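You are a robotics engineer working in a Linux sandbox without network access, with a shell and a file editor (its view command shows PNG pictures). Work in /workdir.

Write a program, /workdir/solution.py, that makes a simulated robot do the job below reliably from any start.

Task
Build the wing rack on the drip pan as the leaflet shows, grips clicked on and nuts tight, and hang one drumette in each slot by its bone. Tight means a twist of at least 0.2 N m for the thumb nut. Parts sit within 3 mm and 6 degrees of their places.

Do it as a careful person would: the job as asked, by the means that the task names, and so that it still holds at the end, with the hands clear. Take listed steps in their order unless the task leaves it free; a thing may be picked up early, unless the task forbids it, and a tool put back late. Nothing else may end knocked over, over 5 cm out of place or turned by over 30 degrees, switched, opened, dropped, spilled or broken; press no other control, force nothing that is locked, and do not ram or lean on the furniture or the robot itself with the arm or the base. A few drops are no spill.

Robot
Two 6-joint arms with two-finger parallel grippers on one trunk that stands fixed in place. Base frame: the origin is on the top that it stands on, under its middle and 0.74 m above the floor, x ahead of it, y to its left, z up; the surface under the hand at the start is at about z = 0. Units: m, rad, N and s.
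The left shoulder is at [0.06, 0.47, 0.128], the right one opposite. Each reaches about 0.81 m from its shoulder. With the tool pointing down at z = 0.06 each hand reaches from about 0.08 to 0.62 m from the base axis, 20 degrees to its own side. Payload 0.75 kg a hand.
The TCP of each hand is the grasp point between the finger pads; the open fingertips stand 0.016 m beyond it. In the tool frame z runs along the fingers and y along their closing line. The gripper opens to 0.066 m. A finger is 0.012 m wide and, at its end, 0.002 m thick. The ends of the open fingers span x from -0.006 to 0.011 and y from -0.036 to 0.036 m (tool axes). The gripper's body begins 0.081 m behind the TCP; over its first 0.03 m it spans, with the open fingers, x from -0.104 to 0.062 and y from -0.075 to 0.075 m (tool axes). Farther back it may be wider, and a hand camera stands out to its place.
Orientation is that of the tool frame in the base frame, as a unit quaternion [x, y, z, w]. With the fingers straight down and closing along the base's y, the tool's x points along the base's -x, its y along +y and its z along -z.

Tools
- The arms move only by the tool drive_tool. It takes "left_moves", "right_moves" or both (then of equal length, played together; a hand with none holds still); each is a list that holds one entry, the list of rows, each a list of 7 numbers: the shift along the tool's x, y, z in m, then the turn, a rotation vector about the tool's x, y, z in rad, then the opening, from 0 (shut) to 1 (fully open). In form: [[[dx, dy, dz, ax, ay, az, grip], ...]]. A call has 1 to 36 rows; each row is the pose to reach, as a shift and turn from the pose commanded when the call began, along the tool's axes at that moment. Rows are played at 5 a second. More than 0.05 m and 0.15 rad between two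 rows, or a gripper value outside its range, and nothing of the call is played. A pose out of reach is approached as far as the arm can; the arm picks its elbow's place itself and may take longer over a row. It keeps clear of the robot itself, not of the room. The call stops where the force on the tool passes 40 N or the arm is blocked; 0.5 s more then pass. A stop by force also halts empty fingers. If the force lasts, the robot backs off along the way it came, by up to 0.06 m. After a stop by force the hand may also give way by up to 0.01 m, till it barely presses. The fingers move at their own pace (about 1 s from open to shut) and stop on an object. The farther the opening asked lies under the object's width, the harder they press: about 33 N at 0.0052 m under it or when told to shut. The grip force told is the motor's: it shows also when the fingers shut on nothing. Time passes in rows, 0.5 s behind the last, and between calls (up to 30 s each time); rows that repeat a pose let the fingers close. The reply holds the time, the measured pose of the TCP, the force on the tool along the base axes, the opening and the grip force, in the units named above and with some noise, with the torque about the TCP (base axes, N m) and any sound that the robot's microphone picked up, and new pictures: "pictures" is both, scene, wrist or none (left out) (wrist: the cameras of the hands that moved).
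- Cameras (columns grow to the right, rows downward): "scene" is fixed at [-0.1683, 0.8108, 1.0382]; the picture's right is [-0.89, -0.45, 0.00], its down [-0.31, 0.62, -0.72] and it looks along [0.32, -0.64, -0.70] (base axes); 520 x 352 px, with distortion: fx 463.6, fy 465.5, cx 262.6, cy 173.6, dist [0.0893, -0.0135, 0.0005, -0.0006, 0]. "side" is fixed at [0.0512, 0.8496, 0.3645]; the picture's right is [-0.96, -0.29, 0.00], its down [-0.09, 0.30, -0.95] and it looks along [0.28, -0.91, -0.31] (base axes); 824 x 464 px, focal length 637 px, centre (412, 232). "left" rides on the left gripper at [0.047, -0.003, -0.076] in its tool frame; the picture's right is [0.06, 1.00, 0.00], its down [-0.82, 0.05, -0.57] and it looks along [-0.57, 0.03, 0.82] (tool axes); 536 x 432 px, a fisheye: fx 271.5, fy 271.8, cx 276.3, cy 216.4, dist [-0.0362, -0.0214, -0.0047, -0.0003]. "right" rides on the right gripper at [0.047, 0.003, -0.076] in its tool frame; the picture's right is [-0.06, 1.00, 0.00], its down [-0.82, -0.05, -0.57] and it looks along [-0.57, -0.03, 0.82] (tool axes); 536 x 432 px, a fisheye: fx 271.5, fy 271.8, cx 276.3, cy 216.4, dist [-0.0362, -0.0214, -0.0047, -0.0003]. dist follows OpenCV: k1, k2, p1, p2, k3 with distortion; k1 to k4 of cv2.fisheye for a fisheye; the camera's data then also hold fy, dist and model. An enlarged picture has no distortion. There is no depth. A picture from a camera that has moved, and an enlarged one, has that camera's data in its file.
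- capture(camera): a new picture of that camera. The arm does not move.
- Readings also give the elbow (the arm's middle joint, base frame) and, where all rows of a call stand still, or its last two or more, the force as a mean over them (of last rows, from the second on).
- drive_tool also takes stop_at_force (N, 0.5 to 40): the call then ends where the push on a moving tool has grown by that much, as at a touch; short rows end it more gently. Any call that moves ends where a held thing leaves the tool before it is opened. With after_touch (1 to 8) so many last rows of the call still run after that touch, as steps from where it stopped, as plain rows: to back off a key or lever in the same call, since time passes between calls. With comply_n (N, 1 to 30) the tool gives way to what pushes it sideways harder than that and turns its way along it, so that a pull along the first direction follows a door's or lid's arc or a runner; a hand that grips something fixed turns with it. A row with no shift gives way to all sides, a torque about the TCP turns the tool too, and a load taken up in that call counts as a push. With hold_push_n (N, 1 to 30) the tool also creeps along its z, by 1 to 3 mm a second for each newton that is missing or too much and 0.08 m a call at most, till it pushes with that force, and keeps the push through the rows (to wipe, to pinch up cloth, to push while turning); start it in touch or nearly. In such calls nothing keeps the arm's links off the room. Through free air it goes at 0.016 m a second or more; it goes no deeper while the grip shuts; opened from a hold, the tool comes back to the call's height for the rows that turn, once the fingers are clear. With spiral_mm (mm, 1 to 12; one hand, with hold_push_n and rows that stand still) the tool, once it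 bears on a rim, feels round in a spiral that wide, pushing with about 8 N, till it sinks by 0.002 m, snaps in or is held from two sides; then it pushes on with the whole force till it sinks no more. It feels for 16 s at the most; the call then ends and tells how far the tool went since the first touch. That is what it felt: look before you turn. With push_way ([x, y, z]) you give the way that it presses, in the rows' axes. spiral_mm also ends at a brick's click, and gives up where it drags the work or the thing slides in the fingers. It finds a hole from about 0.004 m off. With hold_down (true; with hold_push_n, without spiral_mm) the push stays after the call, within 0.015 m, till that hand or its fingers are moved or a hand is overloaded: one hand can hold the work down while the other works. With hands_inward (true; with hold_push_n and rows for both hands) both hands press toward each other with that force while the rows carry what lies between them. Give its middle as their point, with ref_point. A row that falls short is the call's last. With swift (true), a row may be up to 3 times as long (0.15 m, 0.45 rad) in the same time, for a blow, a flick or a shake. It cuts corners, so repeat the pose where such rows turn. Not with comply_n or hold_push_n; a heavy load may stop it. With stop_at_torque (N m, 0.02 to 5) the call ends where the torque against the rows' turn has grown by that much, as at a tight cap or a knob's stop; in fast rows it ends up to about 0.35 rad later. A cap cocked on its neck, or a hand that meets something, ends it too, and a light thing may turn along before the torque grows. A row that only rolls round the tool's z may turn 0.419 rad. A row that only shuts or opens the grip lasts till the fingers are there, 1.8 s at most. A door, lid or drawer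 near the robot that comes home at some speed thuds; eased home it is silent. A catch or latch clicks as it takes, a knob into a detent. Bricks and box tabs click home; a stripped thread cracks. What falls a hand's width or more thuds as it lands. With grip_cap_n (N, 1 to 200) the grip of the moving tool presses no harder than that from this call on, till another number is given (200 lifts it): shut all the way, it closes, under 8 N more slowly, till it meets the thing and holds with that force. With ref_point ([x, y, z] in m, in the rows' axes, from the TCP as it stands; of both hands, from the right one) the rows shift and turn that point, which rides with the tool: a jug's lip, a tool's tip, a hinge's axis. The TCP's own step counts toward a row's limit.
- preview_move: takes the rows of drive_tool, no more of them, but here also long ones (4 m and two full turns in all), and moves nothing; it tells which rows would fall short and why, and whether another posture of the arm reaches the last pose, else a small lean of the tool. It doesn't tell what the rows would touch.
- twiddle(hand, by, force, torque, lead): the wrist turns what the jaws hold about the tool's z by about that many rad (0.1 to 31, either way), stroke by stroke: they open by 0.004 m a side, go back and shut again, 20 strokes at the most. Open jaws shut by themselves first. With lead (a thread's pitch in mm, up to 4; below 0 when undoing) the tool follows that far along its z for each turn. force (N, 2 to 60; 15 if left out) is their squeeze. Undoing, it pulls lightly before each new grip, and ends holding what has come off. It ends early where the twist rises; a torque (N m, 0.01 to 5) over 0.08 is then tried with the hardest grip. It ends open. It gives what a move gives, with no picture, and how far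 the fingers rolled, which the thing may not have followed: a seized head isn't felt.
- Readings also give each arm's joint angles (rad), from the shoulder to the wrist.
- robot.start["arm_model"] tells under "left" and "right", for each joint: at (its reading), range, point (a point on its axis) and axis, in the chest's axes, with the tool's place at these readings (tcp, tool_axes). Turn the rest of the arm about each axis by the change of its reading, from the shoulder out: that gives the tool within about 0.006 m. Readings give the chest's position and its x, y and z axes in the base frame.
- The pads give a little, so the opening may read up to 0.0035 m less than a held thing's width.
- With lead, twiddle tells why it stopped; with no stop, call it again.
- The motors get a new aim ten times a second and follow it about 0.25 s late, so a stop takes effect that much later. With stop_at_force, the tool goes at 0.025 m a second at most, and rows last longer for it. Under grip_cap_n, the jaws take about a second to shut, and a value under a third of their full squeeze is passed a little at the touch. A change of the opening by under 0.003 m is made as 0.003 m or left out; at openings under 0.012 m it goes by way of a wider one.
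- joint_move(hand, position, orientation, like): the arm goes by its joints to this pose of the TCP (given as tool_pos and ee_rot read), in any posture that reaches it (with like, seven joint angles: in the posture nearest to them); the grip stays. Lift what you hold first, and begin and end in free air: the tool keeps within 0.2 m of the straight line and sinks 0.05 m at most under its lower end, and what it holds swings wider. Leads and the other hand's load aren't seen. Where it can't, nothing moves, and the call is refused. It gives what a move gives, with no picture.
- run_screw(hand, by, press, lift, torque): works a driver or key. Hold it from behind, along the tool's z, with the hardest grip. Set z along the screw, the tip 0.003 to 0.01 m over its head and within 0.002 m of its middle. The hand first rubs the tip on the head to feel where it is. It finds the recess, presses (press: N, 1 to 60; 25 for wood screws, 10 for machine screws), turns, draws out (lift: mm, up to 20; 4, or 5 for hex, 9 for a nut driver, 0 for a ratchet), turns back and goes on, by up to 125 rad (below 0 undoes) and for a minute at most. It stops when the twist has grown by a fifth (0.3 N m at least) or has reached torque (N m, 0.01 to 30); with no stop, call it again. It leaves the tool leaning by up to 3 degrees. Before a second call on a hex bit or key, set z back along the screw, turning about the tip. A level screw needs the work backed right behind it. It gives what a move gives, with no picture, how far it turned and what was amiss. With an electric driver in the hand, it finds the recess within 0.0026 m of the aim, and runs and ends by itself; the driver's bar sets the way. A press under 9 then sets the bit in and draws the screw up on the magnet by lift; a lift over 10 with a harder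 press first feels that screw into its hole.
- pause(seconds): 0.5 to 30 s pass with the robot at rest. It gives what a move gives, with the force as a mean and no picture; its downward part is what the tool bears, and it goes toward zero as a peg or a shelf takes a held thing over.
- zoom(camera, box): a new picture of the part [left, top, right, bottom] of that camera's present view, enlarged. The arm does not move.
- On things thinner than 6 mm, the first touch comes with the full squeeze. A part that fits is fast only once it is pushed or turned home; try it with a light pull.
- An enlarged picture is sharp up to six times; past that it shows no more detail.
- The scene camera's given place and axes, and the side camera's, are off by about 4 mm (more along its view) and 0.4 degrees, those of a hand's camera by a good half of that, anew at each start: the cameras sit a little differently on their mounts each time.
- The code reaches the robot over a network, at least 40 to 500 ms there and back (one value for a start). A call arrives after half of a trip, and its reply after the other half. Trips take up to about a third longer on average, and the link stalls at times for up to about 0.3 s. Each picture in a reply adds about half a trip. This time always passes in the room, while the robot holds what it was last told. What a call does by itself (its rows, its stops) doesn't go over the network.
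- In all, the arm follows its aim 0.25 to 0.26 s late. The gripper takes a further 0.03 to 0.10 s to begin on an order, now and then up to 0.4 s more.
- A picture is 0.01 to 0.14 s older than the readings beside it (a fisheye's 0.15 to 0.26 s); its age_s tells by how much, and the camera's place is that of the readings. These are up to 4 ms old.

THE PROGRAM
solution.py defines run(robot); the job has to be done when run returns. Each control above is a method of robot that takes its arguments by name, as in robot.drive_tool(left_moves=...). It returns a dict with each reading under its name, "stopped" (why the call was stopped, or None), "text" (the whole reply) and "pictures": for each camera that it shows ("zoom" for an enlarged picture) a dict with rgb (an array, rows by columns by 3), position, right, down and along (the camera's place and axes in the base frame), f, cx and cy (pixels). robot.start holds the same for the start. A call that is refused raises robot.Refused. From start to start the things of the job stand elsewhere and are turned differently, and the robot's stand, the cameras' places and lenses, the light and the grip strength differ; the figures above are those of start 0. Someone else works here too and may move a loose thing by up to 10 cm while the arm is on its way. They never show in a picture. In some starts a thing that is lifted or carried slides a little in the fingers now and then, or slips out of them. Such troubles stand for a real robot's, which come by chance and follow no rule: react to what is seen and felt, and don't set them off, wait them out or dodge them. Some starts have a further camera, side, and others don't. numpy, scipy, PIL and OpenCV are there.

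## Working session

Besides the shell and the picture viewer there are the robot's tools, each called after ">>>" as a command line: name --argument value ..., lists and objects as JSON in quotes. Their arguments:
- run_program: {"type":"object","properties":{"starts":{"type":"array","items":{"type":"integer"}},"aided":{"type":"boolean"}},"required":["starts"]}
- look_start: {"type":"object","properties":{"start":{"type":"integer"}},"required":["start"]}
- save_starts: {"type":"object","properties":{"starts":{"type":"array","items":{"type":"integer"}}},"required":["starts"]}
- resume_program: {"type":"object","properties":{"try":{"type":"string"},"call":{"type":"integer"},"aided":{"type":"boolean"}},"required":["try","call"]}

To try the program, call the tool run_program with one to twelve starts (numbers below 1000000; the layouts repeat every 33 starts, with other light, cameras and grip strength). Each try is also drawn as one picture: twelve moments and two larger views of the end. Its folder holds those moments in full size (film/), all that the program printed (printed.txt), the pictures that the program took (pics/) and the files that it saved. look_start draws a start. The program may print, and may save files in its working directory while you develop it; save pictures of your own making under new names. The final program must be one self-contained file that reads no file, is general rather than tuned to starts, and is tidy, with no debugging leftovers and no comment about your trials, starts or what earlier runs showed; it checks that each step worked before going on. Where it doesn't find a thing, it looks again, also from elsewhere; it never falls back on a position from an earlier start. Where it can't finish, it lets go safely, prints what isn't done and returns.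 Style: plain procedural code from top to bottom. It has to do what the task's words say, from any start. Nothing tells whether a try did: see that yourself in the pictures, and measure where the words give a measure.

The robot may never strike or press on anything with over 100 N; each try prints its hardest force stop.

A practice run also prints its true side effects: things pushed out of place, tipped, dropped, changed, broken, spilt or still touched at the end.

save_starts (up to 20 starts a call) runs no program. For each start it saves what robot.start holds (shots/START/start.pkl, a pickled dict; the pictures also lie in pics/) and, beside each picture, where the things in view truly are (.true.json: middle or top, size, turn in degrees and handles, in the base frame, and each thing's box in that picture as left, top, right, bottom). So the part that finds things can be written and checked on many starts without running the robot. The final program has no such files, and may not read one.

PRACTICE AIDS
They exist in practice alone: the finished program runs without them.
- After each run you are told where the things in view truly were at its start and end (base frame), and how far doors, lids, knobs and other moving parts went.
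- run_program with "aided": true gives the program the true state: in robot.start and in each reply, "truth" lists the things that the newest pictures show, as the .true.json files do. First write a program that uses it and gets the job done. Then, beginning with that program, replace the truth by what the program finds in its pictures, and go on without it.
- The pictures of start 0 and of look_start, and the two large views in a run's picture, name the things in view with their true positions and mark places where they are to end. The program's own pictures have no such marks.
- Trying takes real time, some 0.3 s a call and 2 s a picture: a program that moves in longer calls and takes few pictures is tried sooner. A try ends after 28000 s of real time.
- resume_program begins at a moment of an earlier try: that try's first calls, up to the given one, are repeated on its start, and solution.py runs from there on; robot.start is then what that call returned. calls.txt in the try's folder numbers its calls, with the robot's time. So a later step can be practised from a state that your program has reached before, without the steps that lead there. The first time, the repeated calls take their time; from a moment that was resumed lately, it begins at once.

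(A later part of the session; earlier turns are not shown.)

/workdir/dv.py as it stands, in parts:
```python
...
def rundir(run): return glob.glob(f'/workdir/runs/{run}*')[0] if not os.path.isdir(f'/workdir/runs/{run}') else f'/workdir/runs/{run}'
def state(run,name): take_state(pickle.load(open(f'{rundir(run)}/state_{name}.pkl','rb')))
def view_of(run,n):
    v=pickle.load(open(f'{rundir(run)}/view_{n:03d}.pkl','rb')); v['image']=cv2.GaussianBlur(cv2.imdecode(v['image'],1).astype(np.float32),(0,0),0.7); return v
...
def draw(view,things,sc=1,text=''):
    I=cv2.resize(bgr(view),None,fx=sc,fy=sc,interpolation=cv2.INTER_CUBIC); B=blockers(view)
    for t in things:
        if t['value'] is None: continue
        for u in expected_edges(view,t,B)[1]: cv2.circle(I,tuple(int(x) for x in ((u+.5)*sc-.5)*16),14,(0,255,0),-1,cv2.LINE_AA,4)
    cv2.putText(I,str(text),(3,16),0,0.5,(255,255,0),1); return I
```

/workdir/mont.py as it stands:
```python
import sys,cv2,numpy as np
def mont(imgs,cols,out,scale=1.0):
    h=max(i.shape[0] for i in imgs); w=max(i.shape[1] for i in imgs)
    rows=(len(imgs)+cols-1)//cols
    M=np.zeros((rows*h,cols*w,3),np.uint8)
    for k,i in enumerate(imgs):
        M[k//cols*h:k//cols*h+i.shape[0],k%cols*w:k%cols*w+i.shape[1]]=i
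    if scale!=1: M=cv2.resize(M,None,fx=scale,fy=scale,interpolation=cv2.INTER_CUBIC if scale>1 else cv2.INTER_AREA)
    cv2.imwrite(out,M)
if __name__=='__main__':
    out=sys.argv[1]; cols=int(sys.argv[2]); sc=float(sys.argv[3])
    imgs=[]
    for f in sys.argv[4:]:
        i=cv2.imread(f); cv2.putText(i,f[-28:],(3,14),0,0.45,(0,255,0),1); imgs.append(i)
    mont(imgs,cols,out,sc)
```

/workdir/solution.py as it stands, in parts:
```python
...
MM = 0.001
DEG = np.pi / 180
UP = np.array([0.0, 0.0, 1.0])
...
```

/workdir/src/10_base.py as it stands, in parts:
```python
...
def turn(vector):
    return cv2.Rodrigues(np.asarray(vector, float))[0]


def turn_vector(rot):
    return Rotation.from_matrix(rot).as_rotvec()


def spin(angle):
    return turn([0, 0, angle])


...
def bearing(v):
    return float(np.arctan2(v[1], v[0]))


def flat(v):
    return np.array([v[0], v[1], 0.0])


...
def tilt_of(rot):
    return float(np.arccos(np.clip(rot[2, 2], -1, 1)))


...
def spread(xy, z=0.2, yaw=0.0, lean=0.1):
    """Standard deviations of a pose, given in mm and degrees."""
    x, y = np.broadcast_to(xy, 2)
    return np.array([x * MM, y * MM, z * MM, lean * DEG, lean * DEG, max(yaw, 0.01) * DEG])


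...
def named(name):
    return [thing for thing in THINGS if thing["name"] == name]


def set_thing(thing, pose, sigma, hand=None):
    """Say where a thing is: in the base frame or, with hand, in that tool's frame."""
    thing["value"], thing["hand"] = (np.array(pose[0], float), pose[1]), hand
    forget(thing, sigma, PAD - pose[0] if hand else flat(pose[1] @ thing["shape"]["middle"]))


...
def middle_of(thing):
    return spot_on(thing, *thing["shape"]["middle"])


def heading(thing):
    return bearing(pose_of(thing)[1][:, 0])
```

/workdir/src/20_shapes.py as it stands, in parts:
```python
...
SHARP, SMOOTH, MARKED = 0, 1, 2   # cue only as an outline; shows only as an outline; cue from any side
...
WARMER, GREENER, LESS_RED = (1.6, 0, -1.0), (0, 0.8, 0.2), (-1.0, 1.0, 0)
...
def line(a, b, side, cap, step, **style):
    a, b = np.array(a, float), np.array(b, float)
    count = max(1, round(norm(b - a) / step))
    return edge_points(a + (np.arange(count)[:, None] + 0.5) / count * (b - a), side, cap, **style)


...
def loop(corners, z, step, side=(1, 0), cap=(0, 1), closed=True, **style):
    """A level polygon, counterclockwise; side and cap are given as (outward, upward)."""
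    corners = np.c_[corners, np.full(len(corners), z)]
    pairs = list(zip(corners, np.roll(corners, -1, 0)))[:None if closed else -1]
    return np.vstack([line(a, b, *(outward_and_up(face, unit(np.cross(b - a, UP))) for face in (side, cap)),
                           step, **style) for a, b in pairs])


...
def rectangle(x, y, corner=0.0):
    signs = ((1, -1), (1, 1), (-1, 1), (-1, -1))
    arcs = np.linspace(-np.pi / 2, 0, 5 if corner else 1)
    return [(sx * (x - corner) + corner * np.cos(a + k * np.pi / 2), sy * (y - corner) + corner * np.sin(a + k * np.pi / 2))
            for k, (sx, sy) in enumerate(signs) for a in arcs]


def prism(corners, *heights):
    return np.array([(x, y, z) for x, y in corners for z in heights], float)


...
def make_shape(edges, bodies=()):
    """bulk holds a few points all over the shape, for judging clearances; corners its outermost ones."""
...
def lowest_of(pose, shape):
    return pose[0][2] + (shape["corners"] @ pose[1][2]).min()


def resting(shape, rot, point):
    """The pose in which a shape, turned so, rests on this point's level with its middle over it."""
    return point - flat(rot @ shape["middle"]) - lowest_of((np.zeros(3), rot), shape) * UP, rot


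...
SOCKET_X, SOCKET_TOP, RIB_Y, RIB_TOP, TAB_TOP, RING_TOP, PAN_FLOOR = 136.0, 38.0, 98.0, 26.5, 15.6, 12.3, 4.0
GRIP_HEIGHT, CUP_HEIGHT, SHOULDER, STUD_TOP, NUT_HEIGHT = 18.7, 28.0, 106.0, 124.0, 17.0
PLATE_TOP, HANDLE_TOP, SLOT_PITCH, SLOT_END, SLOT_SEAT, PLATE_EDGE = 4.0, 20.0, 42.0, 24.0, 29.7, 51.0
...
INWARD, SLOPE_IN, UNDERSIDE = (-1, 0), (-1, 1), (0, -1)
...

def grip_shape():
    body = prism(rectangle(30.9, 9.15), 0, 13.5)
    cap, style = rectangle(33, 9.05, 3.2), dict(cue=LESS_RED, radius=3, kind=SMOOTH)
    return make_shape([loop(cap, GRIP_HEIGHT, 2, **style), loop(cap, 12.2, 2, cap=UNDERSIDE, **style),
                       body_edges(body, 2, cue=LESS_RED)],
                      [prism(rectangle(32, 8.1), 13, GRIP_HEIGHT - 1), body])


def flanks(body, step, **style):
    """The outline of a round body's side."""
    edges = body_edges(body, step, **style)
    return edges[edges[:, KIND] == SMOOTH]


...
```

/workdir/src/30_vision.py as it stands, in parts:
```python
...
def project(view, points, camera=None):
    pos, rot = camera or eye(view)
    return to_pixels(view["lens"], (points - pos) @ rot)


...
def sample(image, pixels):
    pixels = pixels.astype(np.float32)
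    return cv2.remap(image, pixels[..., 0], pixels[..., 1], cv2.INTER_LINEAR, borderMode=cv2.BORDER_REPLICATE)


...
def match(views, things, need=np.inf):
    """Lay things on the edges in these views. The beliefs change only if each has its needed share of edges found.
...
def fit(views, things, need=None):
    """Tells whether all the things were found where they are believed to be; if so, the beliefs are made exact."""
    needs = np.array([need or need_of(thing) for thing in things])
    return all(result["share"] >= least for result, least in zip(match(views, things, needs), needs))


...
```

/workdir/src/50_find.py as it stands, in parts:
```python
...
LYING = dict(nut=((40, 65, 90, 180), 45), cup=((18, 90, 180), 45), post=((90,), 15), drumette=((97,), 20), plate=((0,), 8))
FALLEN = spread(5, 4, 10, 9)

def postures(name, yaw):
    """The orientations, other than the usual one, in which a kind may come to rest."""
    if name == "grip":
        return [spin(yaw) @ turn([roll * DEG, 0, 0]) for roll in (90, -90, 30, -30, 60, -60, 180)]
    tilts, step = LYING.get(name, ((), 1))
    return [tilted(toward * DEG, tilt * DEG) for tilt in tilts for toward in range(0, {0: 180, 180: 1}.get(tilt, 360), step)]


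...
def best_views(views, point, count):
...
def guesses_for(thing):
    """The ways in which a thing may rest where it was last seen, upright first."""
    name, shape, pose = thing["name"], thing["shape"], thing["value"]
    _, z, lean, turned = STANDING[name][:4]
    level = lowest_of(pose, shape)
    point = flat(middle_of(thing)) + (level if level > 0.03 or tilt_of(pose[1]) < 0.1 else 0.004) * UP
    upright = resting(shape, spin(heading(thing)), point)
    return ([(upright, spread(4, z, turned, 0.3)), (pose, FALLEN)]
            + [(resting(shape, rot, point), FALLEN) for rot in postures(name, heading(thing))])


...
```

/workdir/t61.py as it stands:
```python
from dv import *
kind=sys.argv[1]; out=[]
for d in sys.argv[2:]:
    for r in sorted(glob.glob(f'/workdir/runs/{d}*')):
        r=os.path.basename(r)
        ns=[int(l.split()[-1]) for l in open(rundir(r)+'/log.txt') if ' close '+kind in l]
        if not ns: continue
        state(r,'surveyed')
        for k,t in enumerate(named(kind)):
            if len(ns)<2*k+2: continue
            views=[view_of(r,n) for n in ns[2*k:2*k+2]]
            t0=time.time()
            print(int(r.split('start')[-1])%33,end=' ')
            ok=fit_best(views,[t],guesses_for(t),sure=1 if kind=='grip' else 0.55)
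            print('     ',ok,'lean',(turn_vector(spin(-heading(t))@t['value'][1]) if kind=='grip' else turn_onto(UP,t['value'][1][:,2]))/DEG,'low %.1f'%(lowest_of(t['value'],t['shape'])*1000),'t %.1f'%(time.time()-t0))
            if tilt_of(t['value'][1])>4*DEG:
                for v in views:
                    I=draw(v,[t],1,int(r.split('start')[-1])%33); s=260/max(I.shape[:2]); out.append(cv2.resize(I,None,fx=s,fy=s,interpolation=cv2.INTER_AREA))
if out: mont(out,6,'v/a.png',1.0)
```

View /workdir/v/a.png

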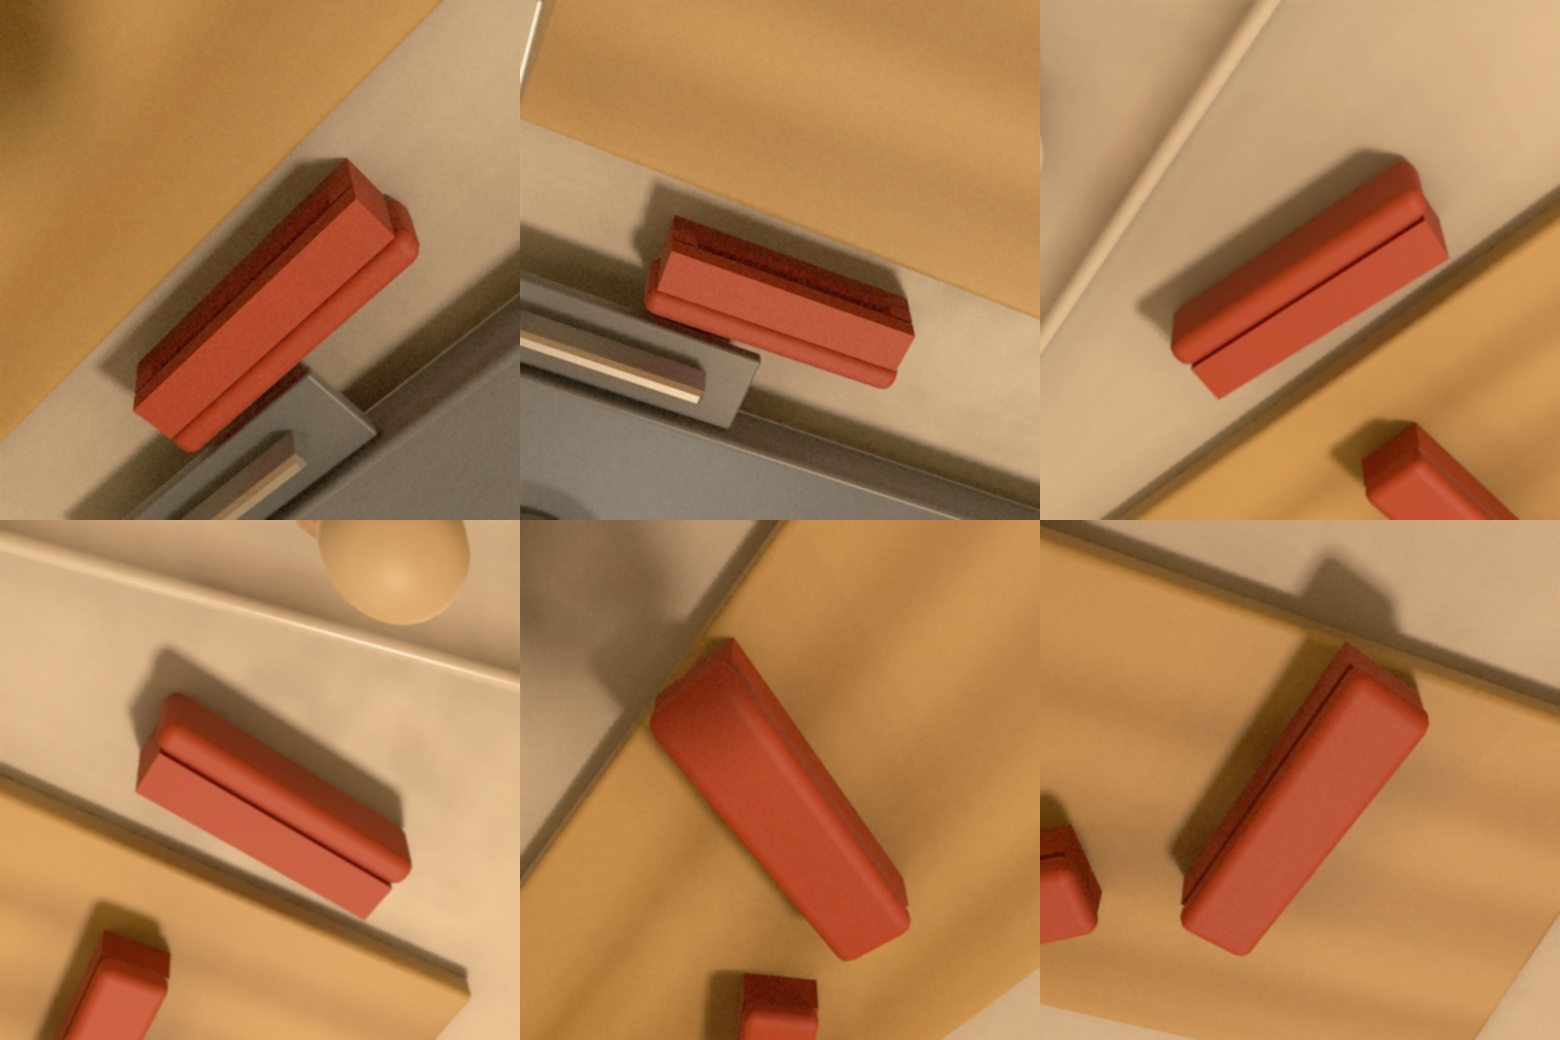

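```bash
cd /workdir && cat > t63.py <<'E'
from dv import *
def shape(bx,by,bh,cx,cy,top,bot,r,slot=(25,3.2)):
    body=rectangle(bx,by); cap=rectangle(cx,cy,r+0.2); style=dict(radius=r,kind=SMOOTH)
    upright=[line((x,y,0),(x,y,bh),(np.sign(x),0,0),(0,np.sign(y),0),2,cue=LESS_RED) for x,y in body]
    return make_shape([loop(cap,top,2,cue=LESS_RED,**style),loop(cap,bot,2,cap=UNDERSIDE,**style),
        loop(body,0,2,cap=UNDERSIDE,cue=LESS_RED),loop(body,bh,2),*upright],
        [prism(rectangle(cx-1,cy-1),bot+1,top-1),prism(body,0,bh)])
cases=[]
for r,k,roll in (('033_start84',0,-90),('033_start90',1,90),('032_start70',0,None),('032_start74',0,0),('033_start90',0,0),('033_start82',1,0),('032_start66',0,0)):
    ns=[int(l.split()[-1]) for l in open(rundir(r)+'/log.txt') if ' close grip' in l]
    state(r,'surveyed'); t=named('grip')[k]
    views=[view_of(r,n) for n in ns[2*k:2*k+2]]
    t['shape']=shape(30.9,9.15,11,33,9.05,18.7,10.7,3)
    G=guesses_for(t)
    best=None
    for g in ([G[0]] if roll==0 else [G[2]] if roll==90 else [G[3]] if roll==-90 else G[2:4]):
        for _ in range(3):
            set_thing(t,*g); m=match(views,[t])[0]
            if best is None or m['share']>best['share']: best=m
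    print(r,best['share'],turn_vector(spin(-bearing(best['pose'][1][:,0]))@best['pose'][1])/DEG, lowest_of(best['pose'],t['shape'])*1000)
    cases.append((r,k,views,best['pose']))
def score(p):
    S=shape(*p); out=[]
    for r,k,views,pose in cases:
        state(r,'surveyed'); t=named('grip')[k]; t['shape']=S; set_thing(t,pose,spread(0.7,0.7,0.5,1))
        out.append(match(views,[t])[0]['share'])
    return np.array(out)
p=np.array([30.9,9.15,11,33,9.05,18.7,10.7,3]); best=score(p); print(best)
for step in (0.8,0.4,0.2):
    for i in range(len(p)):
        for sgn in (1,-1):
            moved=False
            while True:
                q=p.copy(); q[i]+=sgn*step; s=score(q)
                if s.sum()>best.sum()+0.005: p,best,moved=q,s,True
                else: break
            if moved: break
    print(p,best,flush=True)
out=[]
for r,k,views,pose in cases[:3]:
    state(r,'surveyed'); t=named('grip')[k]; t['shape']=shape(*p); set_thing(t,pose,spread(0.7,0.7,0.5,1)); fit(views,[t])
    for v in views:
        I=draw(v,[t]); s=520/max(I.shape[:2]); out.append(cv2.resize(I,None,fx=s,fy=s))
mont(out,3,'v/a.png',1.0)
E
time python t63.py
```

```text
033_start84 0.6391016391631154 [-90.03   0.08   0.08] -6.250338280790815
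033_start90 0.6080058239468398 [90.51 -0.2   0.2 ] -6.053758268649482
032_start70 0.6199378184018564 [-89.95   0.24   0.24] -7.416555237058425
032_start74 0.5779452077508378 [-0.05 -0.13 -0.  ] 7.204160605601346
033_start90 0.6073762192599771 [-0.   -0.21 -0.  ] 6.860813712062975
033_start82 0.4981113224778344 [ 0.08 -0.02  0.  ] -0.012512059819600988
032_start66 0.6654881414448367 [-0.33 -0.2  -0.  ] 7.4430916664907905
[0.64 0.61 0.62 0.58 0.61 0.5  0.69]
[30.9   9.15 11.   33.    9.05 18.7  10.7   3.  ] [0.64 0.61 0.62 0.58 0.61 0.5  0.69]
[31.3   9.15 11.   33.4   9.05 18.3  10.7   3.  ] [0.6  0.62 0.6  0.66 0.69 0.48 0.71]
[31.3   9.15 10.8  33.2   9.05 18.3  10.7   3.  ] [0.64 0.66 0.63 0.66 0.67 0.51 0.72]
real	0m30.242s
user	0m57.457s
sys	0m1.691s
```

View /workdir/v/a.png

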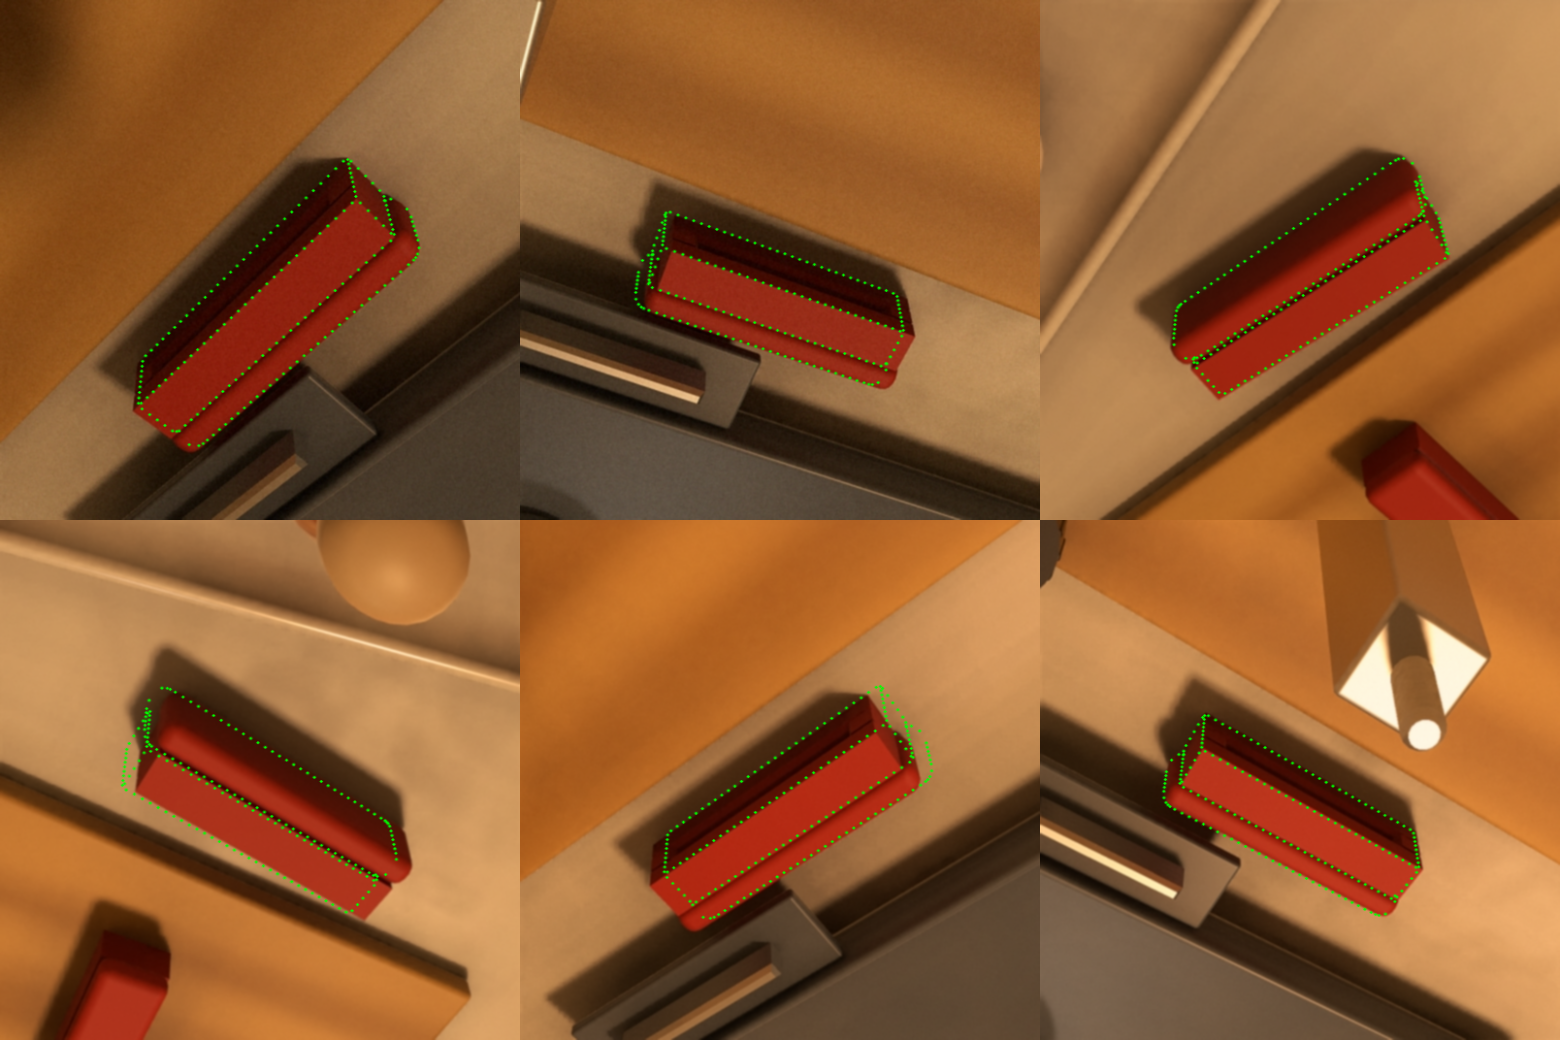

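```bash
cd /workdir && cat > t63.py <<'E'
from dv import *
def shape(bx,by,bh,cx,cy,top,bot,r):
    body=rectangle(bx,by); cap=rectangle(cx,cy,r+0.2); style=dict(radius=r,kind=SMOOTH)
    upright=[line((x,y,0),(x,y,bh),(np.sign(x),0,0),(0,np.sign(y),0),2,cue=LESS_RED) for x,y in body]
    return make_shape([loop(cap,top,2,cue=LESS_RED,**style),loop(cap,bot,2,cap=UNDERSIDE,**style),
        loop(body,0,2,cap=UNDERSIDE,cue=LESS_RED),loop(body,bh,2),*upright],
        [prism(rectangle(cx-1,cy-1),bot+1,top-1),prism(body,0,bh)])
p=np.array([31,9,10.4,33,9,18,10.3,3])
cases=[]
for r,k,roll,z in (('033_start84',0,-90,0),('033_start90',1,90,0),('032_start70',0,-90,0),('032_start74',0,0,8),('033_start90',0,0,8),('033_start82',1,0,0),('032_start66',0,0,8),('032_start77',1,0,8)):
    ns=[int(l.split()[-1]) for l in open(rundir(r)+'/log.txt') if ' close grip' in l]
    state(r,'surveyed'); t=named('grip')[k]
    views=[view_of(r,n) for n in ns[2*k:2*k+2]]
    t['shape']=shape(*p)
    g=resting(t['shape'],spin(heading(t))@turn([roll*DEG,0,0]),flat(middle_of(t))+z*MM*UP)
    best=None
    for _ in range(3):
        set_thing(t,g,spread(4,0.1,4,0.2)); m=match(views,[t])[0]
        if best is None or m['share']>best['share']: best=m
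    print(r,best['share'],turn_vector(spin(-bearing(best['pose'][1][:,0]))@best['pose'][1])/DEG, lowest_of(best['pose'],t['shape'])*1000)
    cases.append((r,k,views,best['pose']))
def score(p):
    S=shape(*p); out=[]
    for r,k,views,pose in cases:
        state(r,'surveyed'); t=named('grip')[k]; t['shape']=S; set_thing(t,pose,spread(0.7,0.3,0.5,0.2))
        out.append(match(views,[t])[0]['share'])
    return np.array(out)
best=score(p); print(best)
for step in (0.6,0.3,0.15,0.15):
    for i in range(len(p)):
        for sgn in (1,-1):
            moved=False
            while True:
                q=p.copy(); q[i]+=sgn*step; s=score(q)
                if s.sum()>best.sum()+0.005: p,best,moved=q,s,True
                else: break
            if moved: break
    print(p,best,flush=True)
out=[]
for r,k,views,pose in cases[:2]+cases[5:6]:
    state(r,'surveyed'); t=named('grip')[k]; t['shape']=shape(*p); set_thing(t,pose,spread(0.7,0.3,0.5,0.2)); fit(views,[t])
    for v in views:
        I=draw(v,[t]); s=440/max(I.shape[:2]); out.append(cv2.resize(I,None,fx=s,fy=s))
mont(out,3,'v/a.png',1.0)
E
time python t63.py
```

```text
033_start84 0.7189873181922927 [-89.93  -0.01  -0.01] 0.027825978504820992
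033_start90 0.7236608690121684 [90.4   0.01 -0.01] 1.9528950175734527e-05
032_start70 0.7295795945241619 [-89.93  -0.03  -0.03] 0.010591637924958416
032_start74 0.65282102553756 [-0.03 -0.04 -0.  ] 7.999054459799253
033_start90 0.6842171961428162 [ 0.02 -0.1   0.  ] 7.95496739302984
033_start82 0.520562739843776 [ 0.03 -0.01  0.  ] 0.005994451954908703
032_start66 0.7336353807111212 [-0.01 -0.09 -0.  ] 7.987659633522253
032_start77 0.6348800268063225 [ 0.   -0.04  0.  ] 8.044311267974654
[0.72 0.74 0.73 0.65 0.69 0.52 0.74 0.64]
[31.   9.  10.4 33.   9.  18.  10.3  3. ] [0.72 0.74 0.73 0.65 0.69 0.52 0.74 0.64]
[31.   9.  10.4 33.   9.  17.7 10.3  3. ] [0.74 0.75 0.74 0.66 0.69 0.52 0.73 0.64]
[31.    9.   10.4  33.    9.   17.85 10.3   3.15] [0.75 0.77 0.76 0.66 0.7  0.52 0.72 0.64]
[31.    9.   10.55 33.    9.   18.   10.45  3.15] [0.77 0.78 0.78 0.67 0.7  0.52 0.72 0.65]
real	0m39.217s
user	1m14.864s
sys	0m2.045s
```

View /workdir/v/a.png

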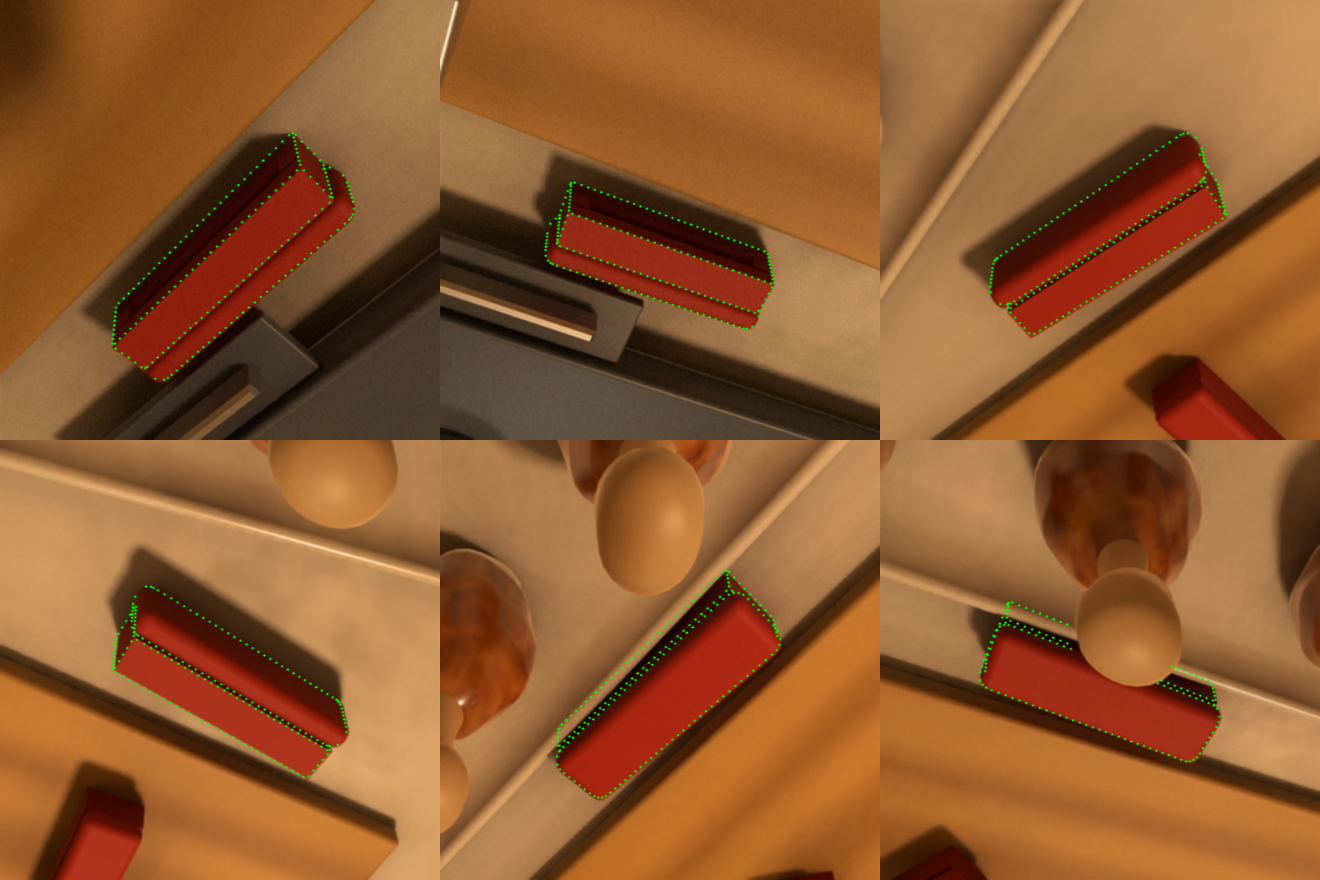

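```bash
cd /workdir && python - <<'E'
def sub(path, old, new):
    s=open(path).read()
    assert s.count(old)==1, (path, old, s.count(old))
    open(path,'w').write(s.replace(old,new))
s='src/20_shapes.py'
t=open(s).read(); a=t.index('def grip_shape'); b=t.index('def flanks')
t=t[:a]+'''def grip_shape():
    body, cap, seam, rounded = rectangle(31, 9), rectangle(33, 9, 3.3), 10.5, dict(radius=3.1, kind=SMOOTH)
    corners = [line((x, y, 0), (x, y, seam), (x, 0, 0), (0, y, 0), 2, cue=LESS_RED) for x, y in body]
    return make_shape([loop(cap, GRIP_HEIGHT, 2, cue=LESS_RED, **rounded), loop(cap, seam, 2, cap=UNDERSIDE, **rounded),
                       loop(body, seam, 2), loop(body, 0, 2, cap=UNDERSIDE, cue=LESS_RED), *corners],
                      [prism(rectangle(32, 8), seam + 1, GRIP_HEIGHT - 1), prism(body, 0, seam)])


'''+t[b:]
t=t.replace('NUT_HEIGHT = 18.7,','NUT_HEIGHT = 18.0,')
open(s,'w').write(t)
sub('src/50_find.py','''    level = lowest_of(pose, shape)
    point = flat(middle_of(thing)) + (level if level > 0.03 or tilt_of(pose[1]) < 0.1 else 0.004) * UP
    upright = resting(shape, spin(heading(thing)), point)
    return ([(upright, spread(4, z, turned, 0.3)), (pose, FALLEN)]
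            + [(resting(shape, rot, point), FALLEN) for rot in postures(name, heading(thing))])
''','''    point = flat(middle_of(thing)) + max(lowest_of(pose, shape), 0.002) * UP
    upright = resting(shape, spin(heading(thing)), point)
    return ([(upright, spread(4, z, turned, 0.3)), (pose, FALLEN)]
            + [(resting(shape, rot, point), FALLEN) for rot in postures(name, heading(thing))])
''')
sub('src/50_find.py','FALLEN = spread(5, 4, 10, 9)','FALLEN = spread(5, 3, 10, 9)')
E
python t61.py grip 032 033 | sed -e 's/  */ /g' | paste - - | cut -d' ' -f1,6- | cut -c1-150
cat > t64.py <<'E'
from dv import *
out=[]
for r,side in (('033_start82',-1),('032_start66',1)):
    state(r,'surveyed')
    P=np.array([t['value'][0] for t in named('drumette') if t['value'][0][1]*side>0])
    c=P.mean(0); u=np.linalg.svd(P-c)[2][0]; R=spin(bearing(u)); print(((P-c)@R*1000).round(1))
    views=best_views([view_of(r,n) for n in range(1,29)],c,2)
    for v in views:
        for z in (0.010,):
            g=np.stack(np.meshgrid(np.arange(-130,130,.5),np.arange(-90,90,.5),z*1000),-1)[:,:,0]*MM
            I=sample(v['image'],project(v,g@R.T+flat(c)))[...,::-1].clip(0,255).astype(np.uint8).copy()
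            for k in range(0,520,20): I[178:182,k]=(0,255,0)
            for k in range(0,360,20): I[k,258:262]=(0,255,0)
            out.append(I)
mont(out,2,'v/a.png',1.3)
E
python t64.py
```

```text
0 0 of 9 first 0.73 129 top [(0, 0.73, 129), (1, 0.73, 119), (4, 0.51, 70)]	 True lean [ 0.15 -0.06 0. ] low 9.3 t 1.1
0 0 of 9 first 0.78 167 top [(0, 0.78, 167), (1, 0.79, 142), (4, 0.61, 101)]	 True lean [ 0.12 -0.11 0. ] low 9.6 t 1.2
3 1 of 9 first 0.44 70 top [(1, 0.67, 139), (0, 0.44, 70), (5, 0.45, 60)]	 True lean [-4.46 -3.73 -0.15] low 6.2 t 1.3
3 0 of 9 first 0.76 178 top [(0, 0.76, 178), (1, 0.76, 163), (4, 0.56, 84)]	 True lean [ 0.19 0.16 -0. ] low 9.1 t 1.2
4 3 of 9 first 0.60 123 top [(3, 0.78, 178), (7, 0.77, 176), (0, 0.6, 123)]	 True lean [-89.61 -0.1 -0.1 ] low 1.1 t 1.3
4 0 of 9 first 0.73 131 top [(0, 0.73, 131), (1, 0.74, 122), (4, 0.6, 98)]	 True lean [ 0.2 0.03 -0. ] low 8.8 t 1.2
5 0 of 9 first 0.53 93 top [(0, 0.53, 93), (1, 0.53, 81), (5, 0.41, 44)]	 True lean [ 0.15 -0.18 0. ] low 8.2 t 1.2
5 0 of 9 first 0.72 165 top [(0, 0.72, 165), (1, 0.72, 142), (3, 0.48, 71)]	 True lean [ 0.32 0.12 -0. ] low 8.5 t 1.2
6 0 of 9 first 0.76 137 top [(0, 0.76, 137), (1, 0.77, 127), (8, 0.57, 61)]	 True lean [-0.14 -0.03 -0. ] low 8.8 t 1.2
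6 0 of 9 first 0.74 131 top [(0, 0.74, 131), (1, 0.74, 122), (4, 0.48, 68)]	 True lean [ 0.15 -0.04 0. ] low 8.6 t 1.2
7 0 of 9 first 0.71 126 top [(0, 0.71, 126), (1, 0.71, 116), (4, 0.46, 55)]	 True lean [ 0.16 -0.04 0. ] low 8.6 t 1.2
7 0 of 9 first 0.76 139 top [(0, 0.76, 139), (1, 0.77, 129), (4, 0.58, 93)]	 True lean [ 0.18 0.03 -0. ] low 8.5 t 1.2
8 0 of 9 first 0.67 115 top [(0, 0.67, 115), (1, 0.67, 103), (4, 0.42, 44)]	 True lean [-0.01 -0.02 -0. ] low 8.8 t 1.2
8 0 of 9 first 0.62 126 top [(0, 0.62, 126), (1, 0.6, 92), (3, 0.46, 52)]	 True lean [ 0.08 -0.02 0. ] low 9.3 t 1.3
9 0 of 9 first 0.76 117 top [(0, 0.76, 117), (1, 0.76, 109), (5, 0.49, 64)]	 True lean [-0.09 -0.1 -0. ] low 8.8 t 1.1
9 0 of 9 first 0.75 134 top [(0, 0.75, 134), (1, 0.75, 124), (4, 0.57, 91)]	 True lean [ 0.1 -0.01 0. ] low 8.9 t 1.2
10 0 of 9 first 0.68 116 top [(0, 0.68, 116), (1, 0.69, 107), (4, 0.47, 58)]	 True lean [ 0.19 0.04 -0. ] low 8.5 t 1.2
10 0 of 9 first 0.75 133 top [(0, 0.75, 133), (1, 0.75, 122), (5, 0.5, 66)]	 True lean [-0.15 0.11 0. ] low 8.3 t 1.2
11 0 of 9 first 0.74 171 top [(0, 0.74, 171), (1, 0.74, 158), (4, 0.49, 64)]	 True lean [ 0.2 -0.08 0. ] low 9.8 t 1.2
11 0 of 9 first 0.66 139 top [(0, 0.66, 139), (4, 0.66, 126), (1, 0.66, 126)]	 True lean [-0.12 -0.02 -0. ] low 9.6 t 1.3
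2 0 of 9 first 0.74 135 top [(0, 0.74, 135), (1, 0.76, 126), (5, 0.51, 80)]	 True lean [-0.13 -0.06 -0. ] low 9.1 t 1.1
2 0 of 9 first 0.77 139 top [(0, 0.77, 139), (1, 0.77, 129), (4, 0.54, 89)]	 True lean [ 0.11 -0.08 0. ] low 9.2 t 1.2
13 0 of 9 first 0.73 130 top [(0, 0.73, 130), (1, 0.73, 120), (4, 0.56, 86)]	 True lean [ 0.13 0.06 -0. ] low 9.2 t 1.1
13 1 of 9 first 0.30 18 top [(1, 0.75, 148), (7, 0.5, 69), (5, 0.5, 68)]	 True lean [-12.47 -10.92 -1.2 ] low 0.6 t 1.1
16 0 of 9 first 0.67 128 top [(0, 0.67, 128), (1, 0.67, 116), (8, 0.52, 55)]	 True lean [ 0.03 0.02 -0. ] low 9.1 t 1.2
16 0 of 9 first 0.51 82 top [(0, 0.51, 82), (1, 0.53, 73), (4, 0.53, 71)]	 True lean [ 0.16 -0.05 0. ] low 0.8 t 1.2
17 0 of 9 first 0.69 133 top [(0, 0.69, 133), (1, 0.69, 122), (4, 0.59, 81)]	 True lean [-0.07 -0.14 -0. ] low 8.4 t 1.2
17 4 of 9 first 0.36 38 top [(4, 0.73, 142), (1, 0.73, 142), (6, 0.47, 59)]	 True lean [15.73 -9.69 1.34] low 0.1 t 1.2
18 3 of 9 first 0.57 112 top [(3, 0.76, 173), (0, 0.57, 112), (1, 0.59, 105)]	 True lean [-89.64 0.03 0.03] low 1.2 t 1.3
18 1 of 9 first 0.38 42 top [(1, 0.66, 134), (5, 0.65, 114), (7, 0.55, 82)]	 True lean [-16.28 -9.27 -1.33] low 0.4 t 1.2
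24 0 of 9 first 0.68 121 top [(0, 0.68, 121), (1, 0.68, 110), (4, 0.43, 48)]	 True lean [ 0.05 -0.14 0. ] low 8.6 t 1.2
24 2 of 9 first 0.38 47 top [(2, 0.77, 176), (6, 0.77, 175), (8, 0.47, 67)]	 True lean [90.62 0.02 -0.02] low 1.0 t 1.4
26 0 of 9 first 0.73 131 top [(0, 0.73, 131), (1, 0.74, 125), (4, 0.56, 86)]	 True lean [ 0.12 0.1 -0. ] low 9.2 t 1.3
26 0 of 9 first 0.66 142 top [(0, 0.66, 142), (1, 0.66, 128), (4, 0.54, 81)]	 True lean [ 0.17 -0.09 0. ] low 0.7 t 1.5
[[-65.4 -30.5   0.1]
 [ 65.7 -30.6   0.3]
 [ 65.6  31.3   0. ]
 [  0.2 -30.5  -0.1]
 [ -0.2  29.7  -0.5]
 [-65.9  30.7   0.2]]
[[-66.1  31.3   0.2]
 [-66.1 -30.7   0.5]
 [ 65.3 -31.2   0.7]
 [  0.2  31.   -0.5]
 [ -0.5 -31.2  -0.6]
 [ 67.1  30.7  -0.2]]
```

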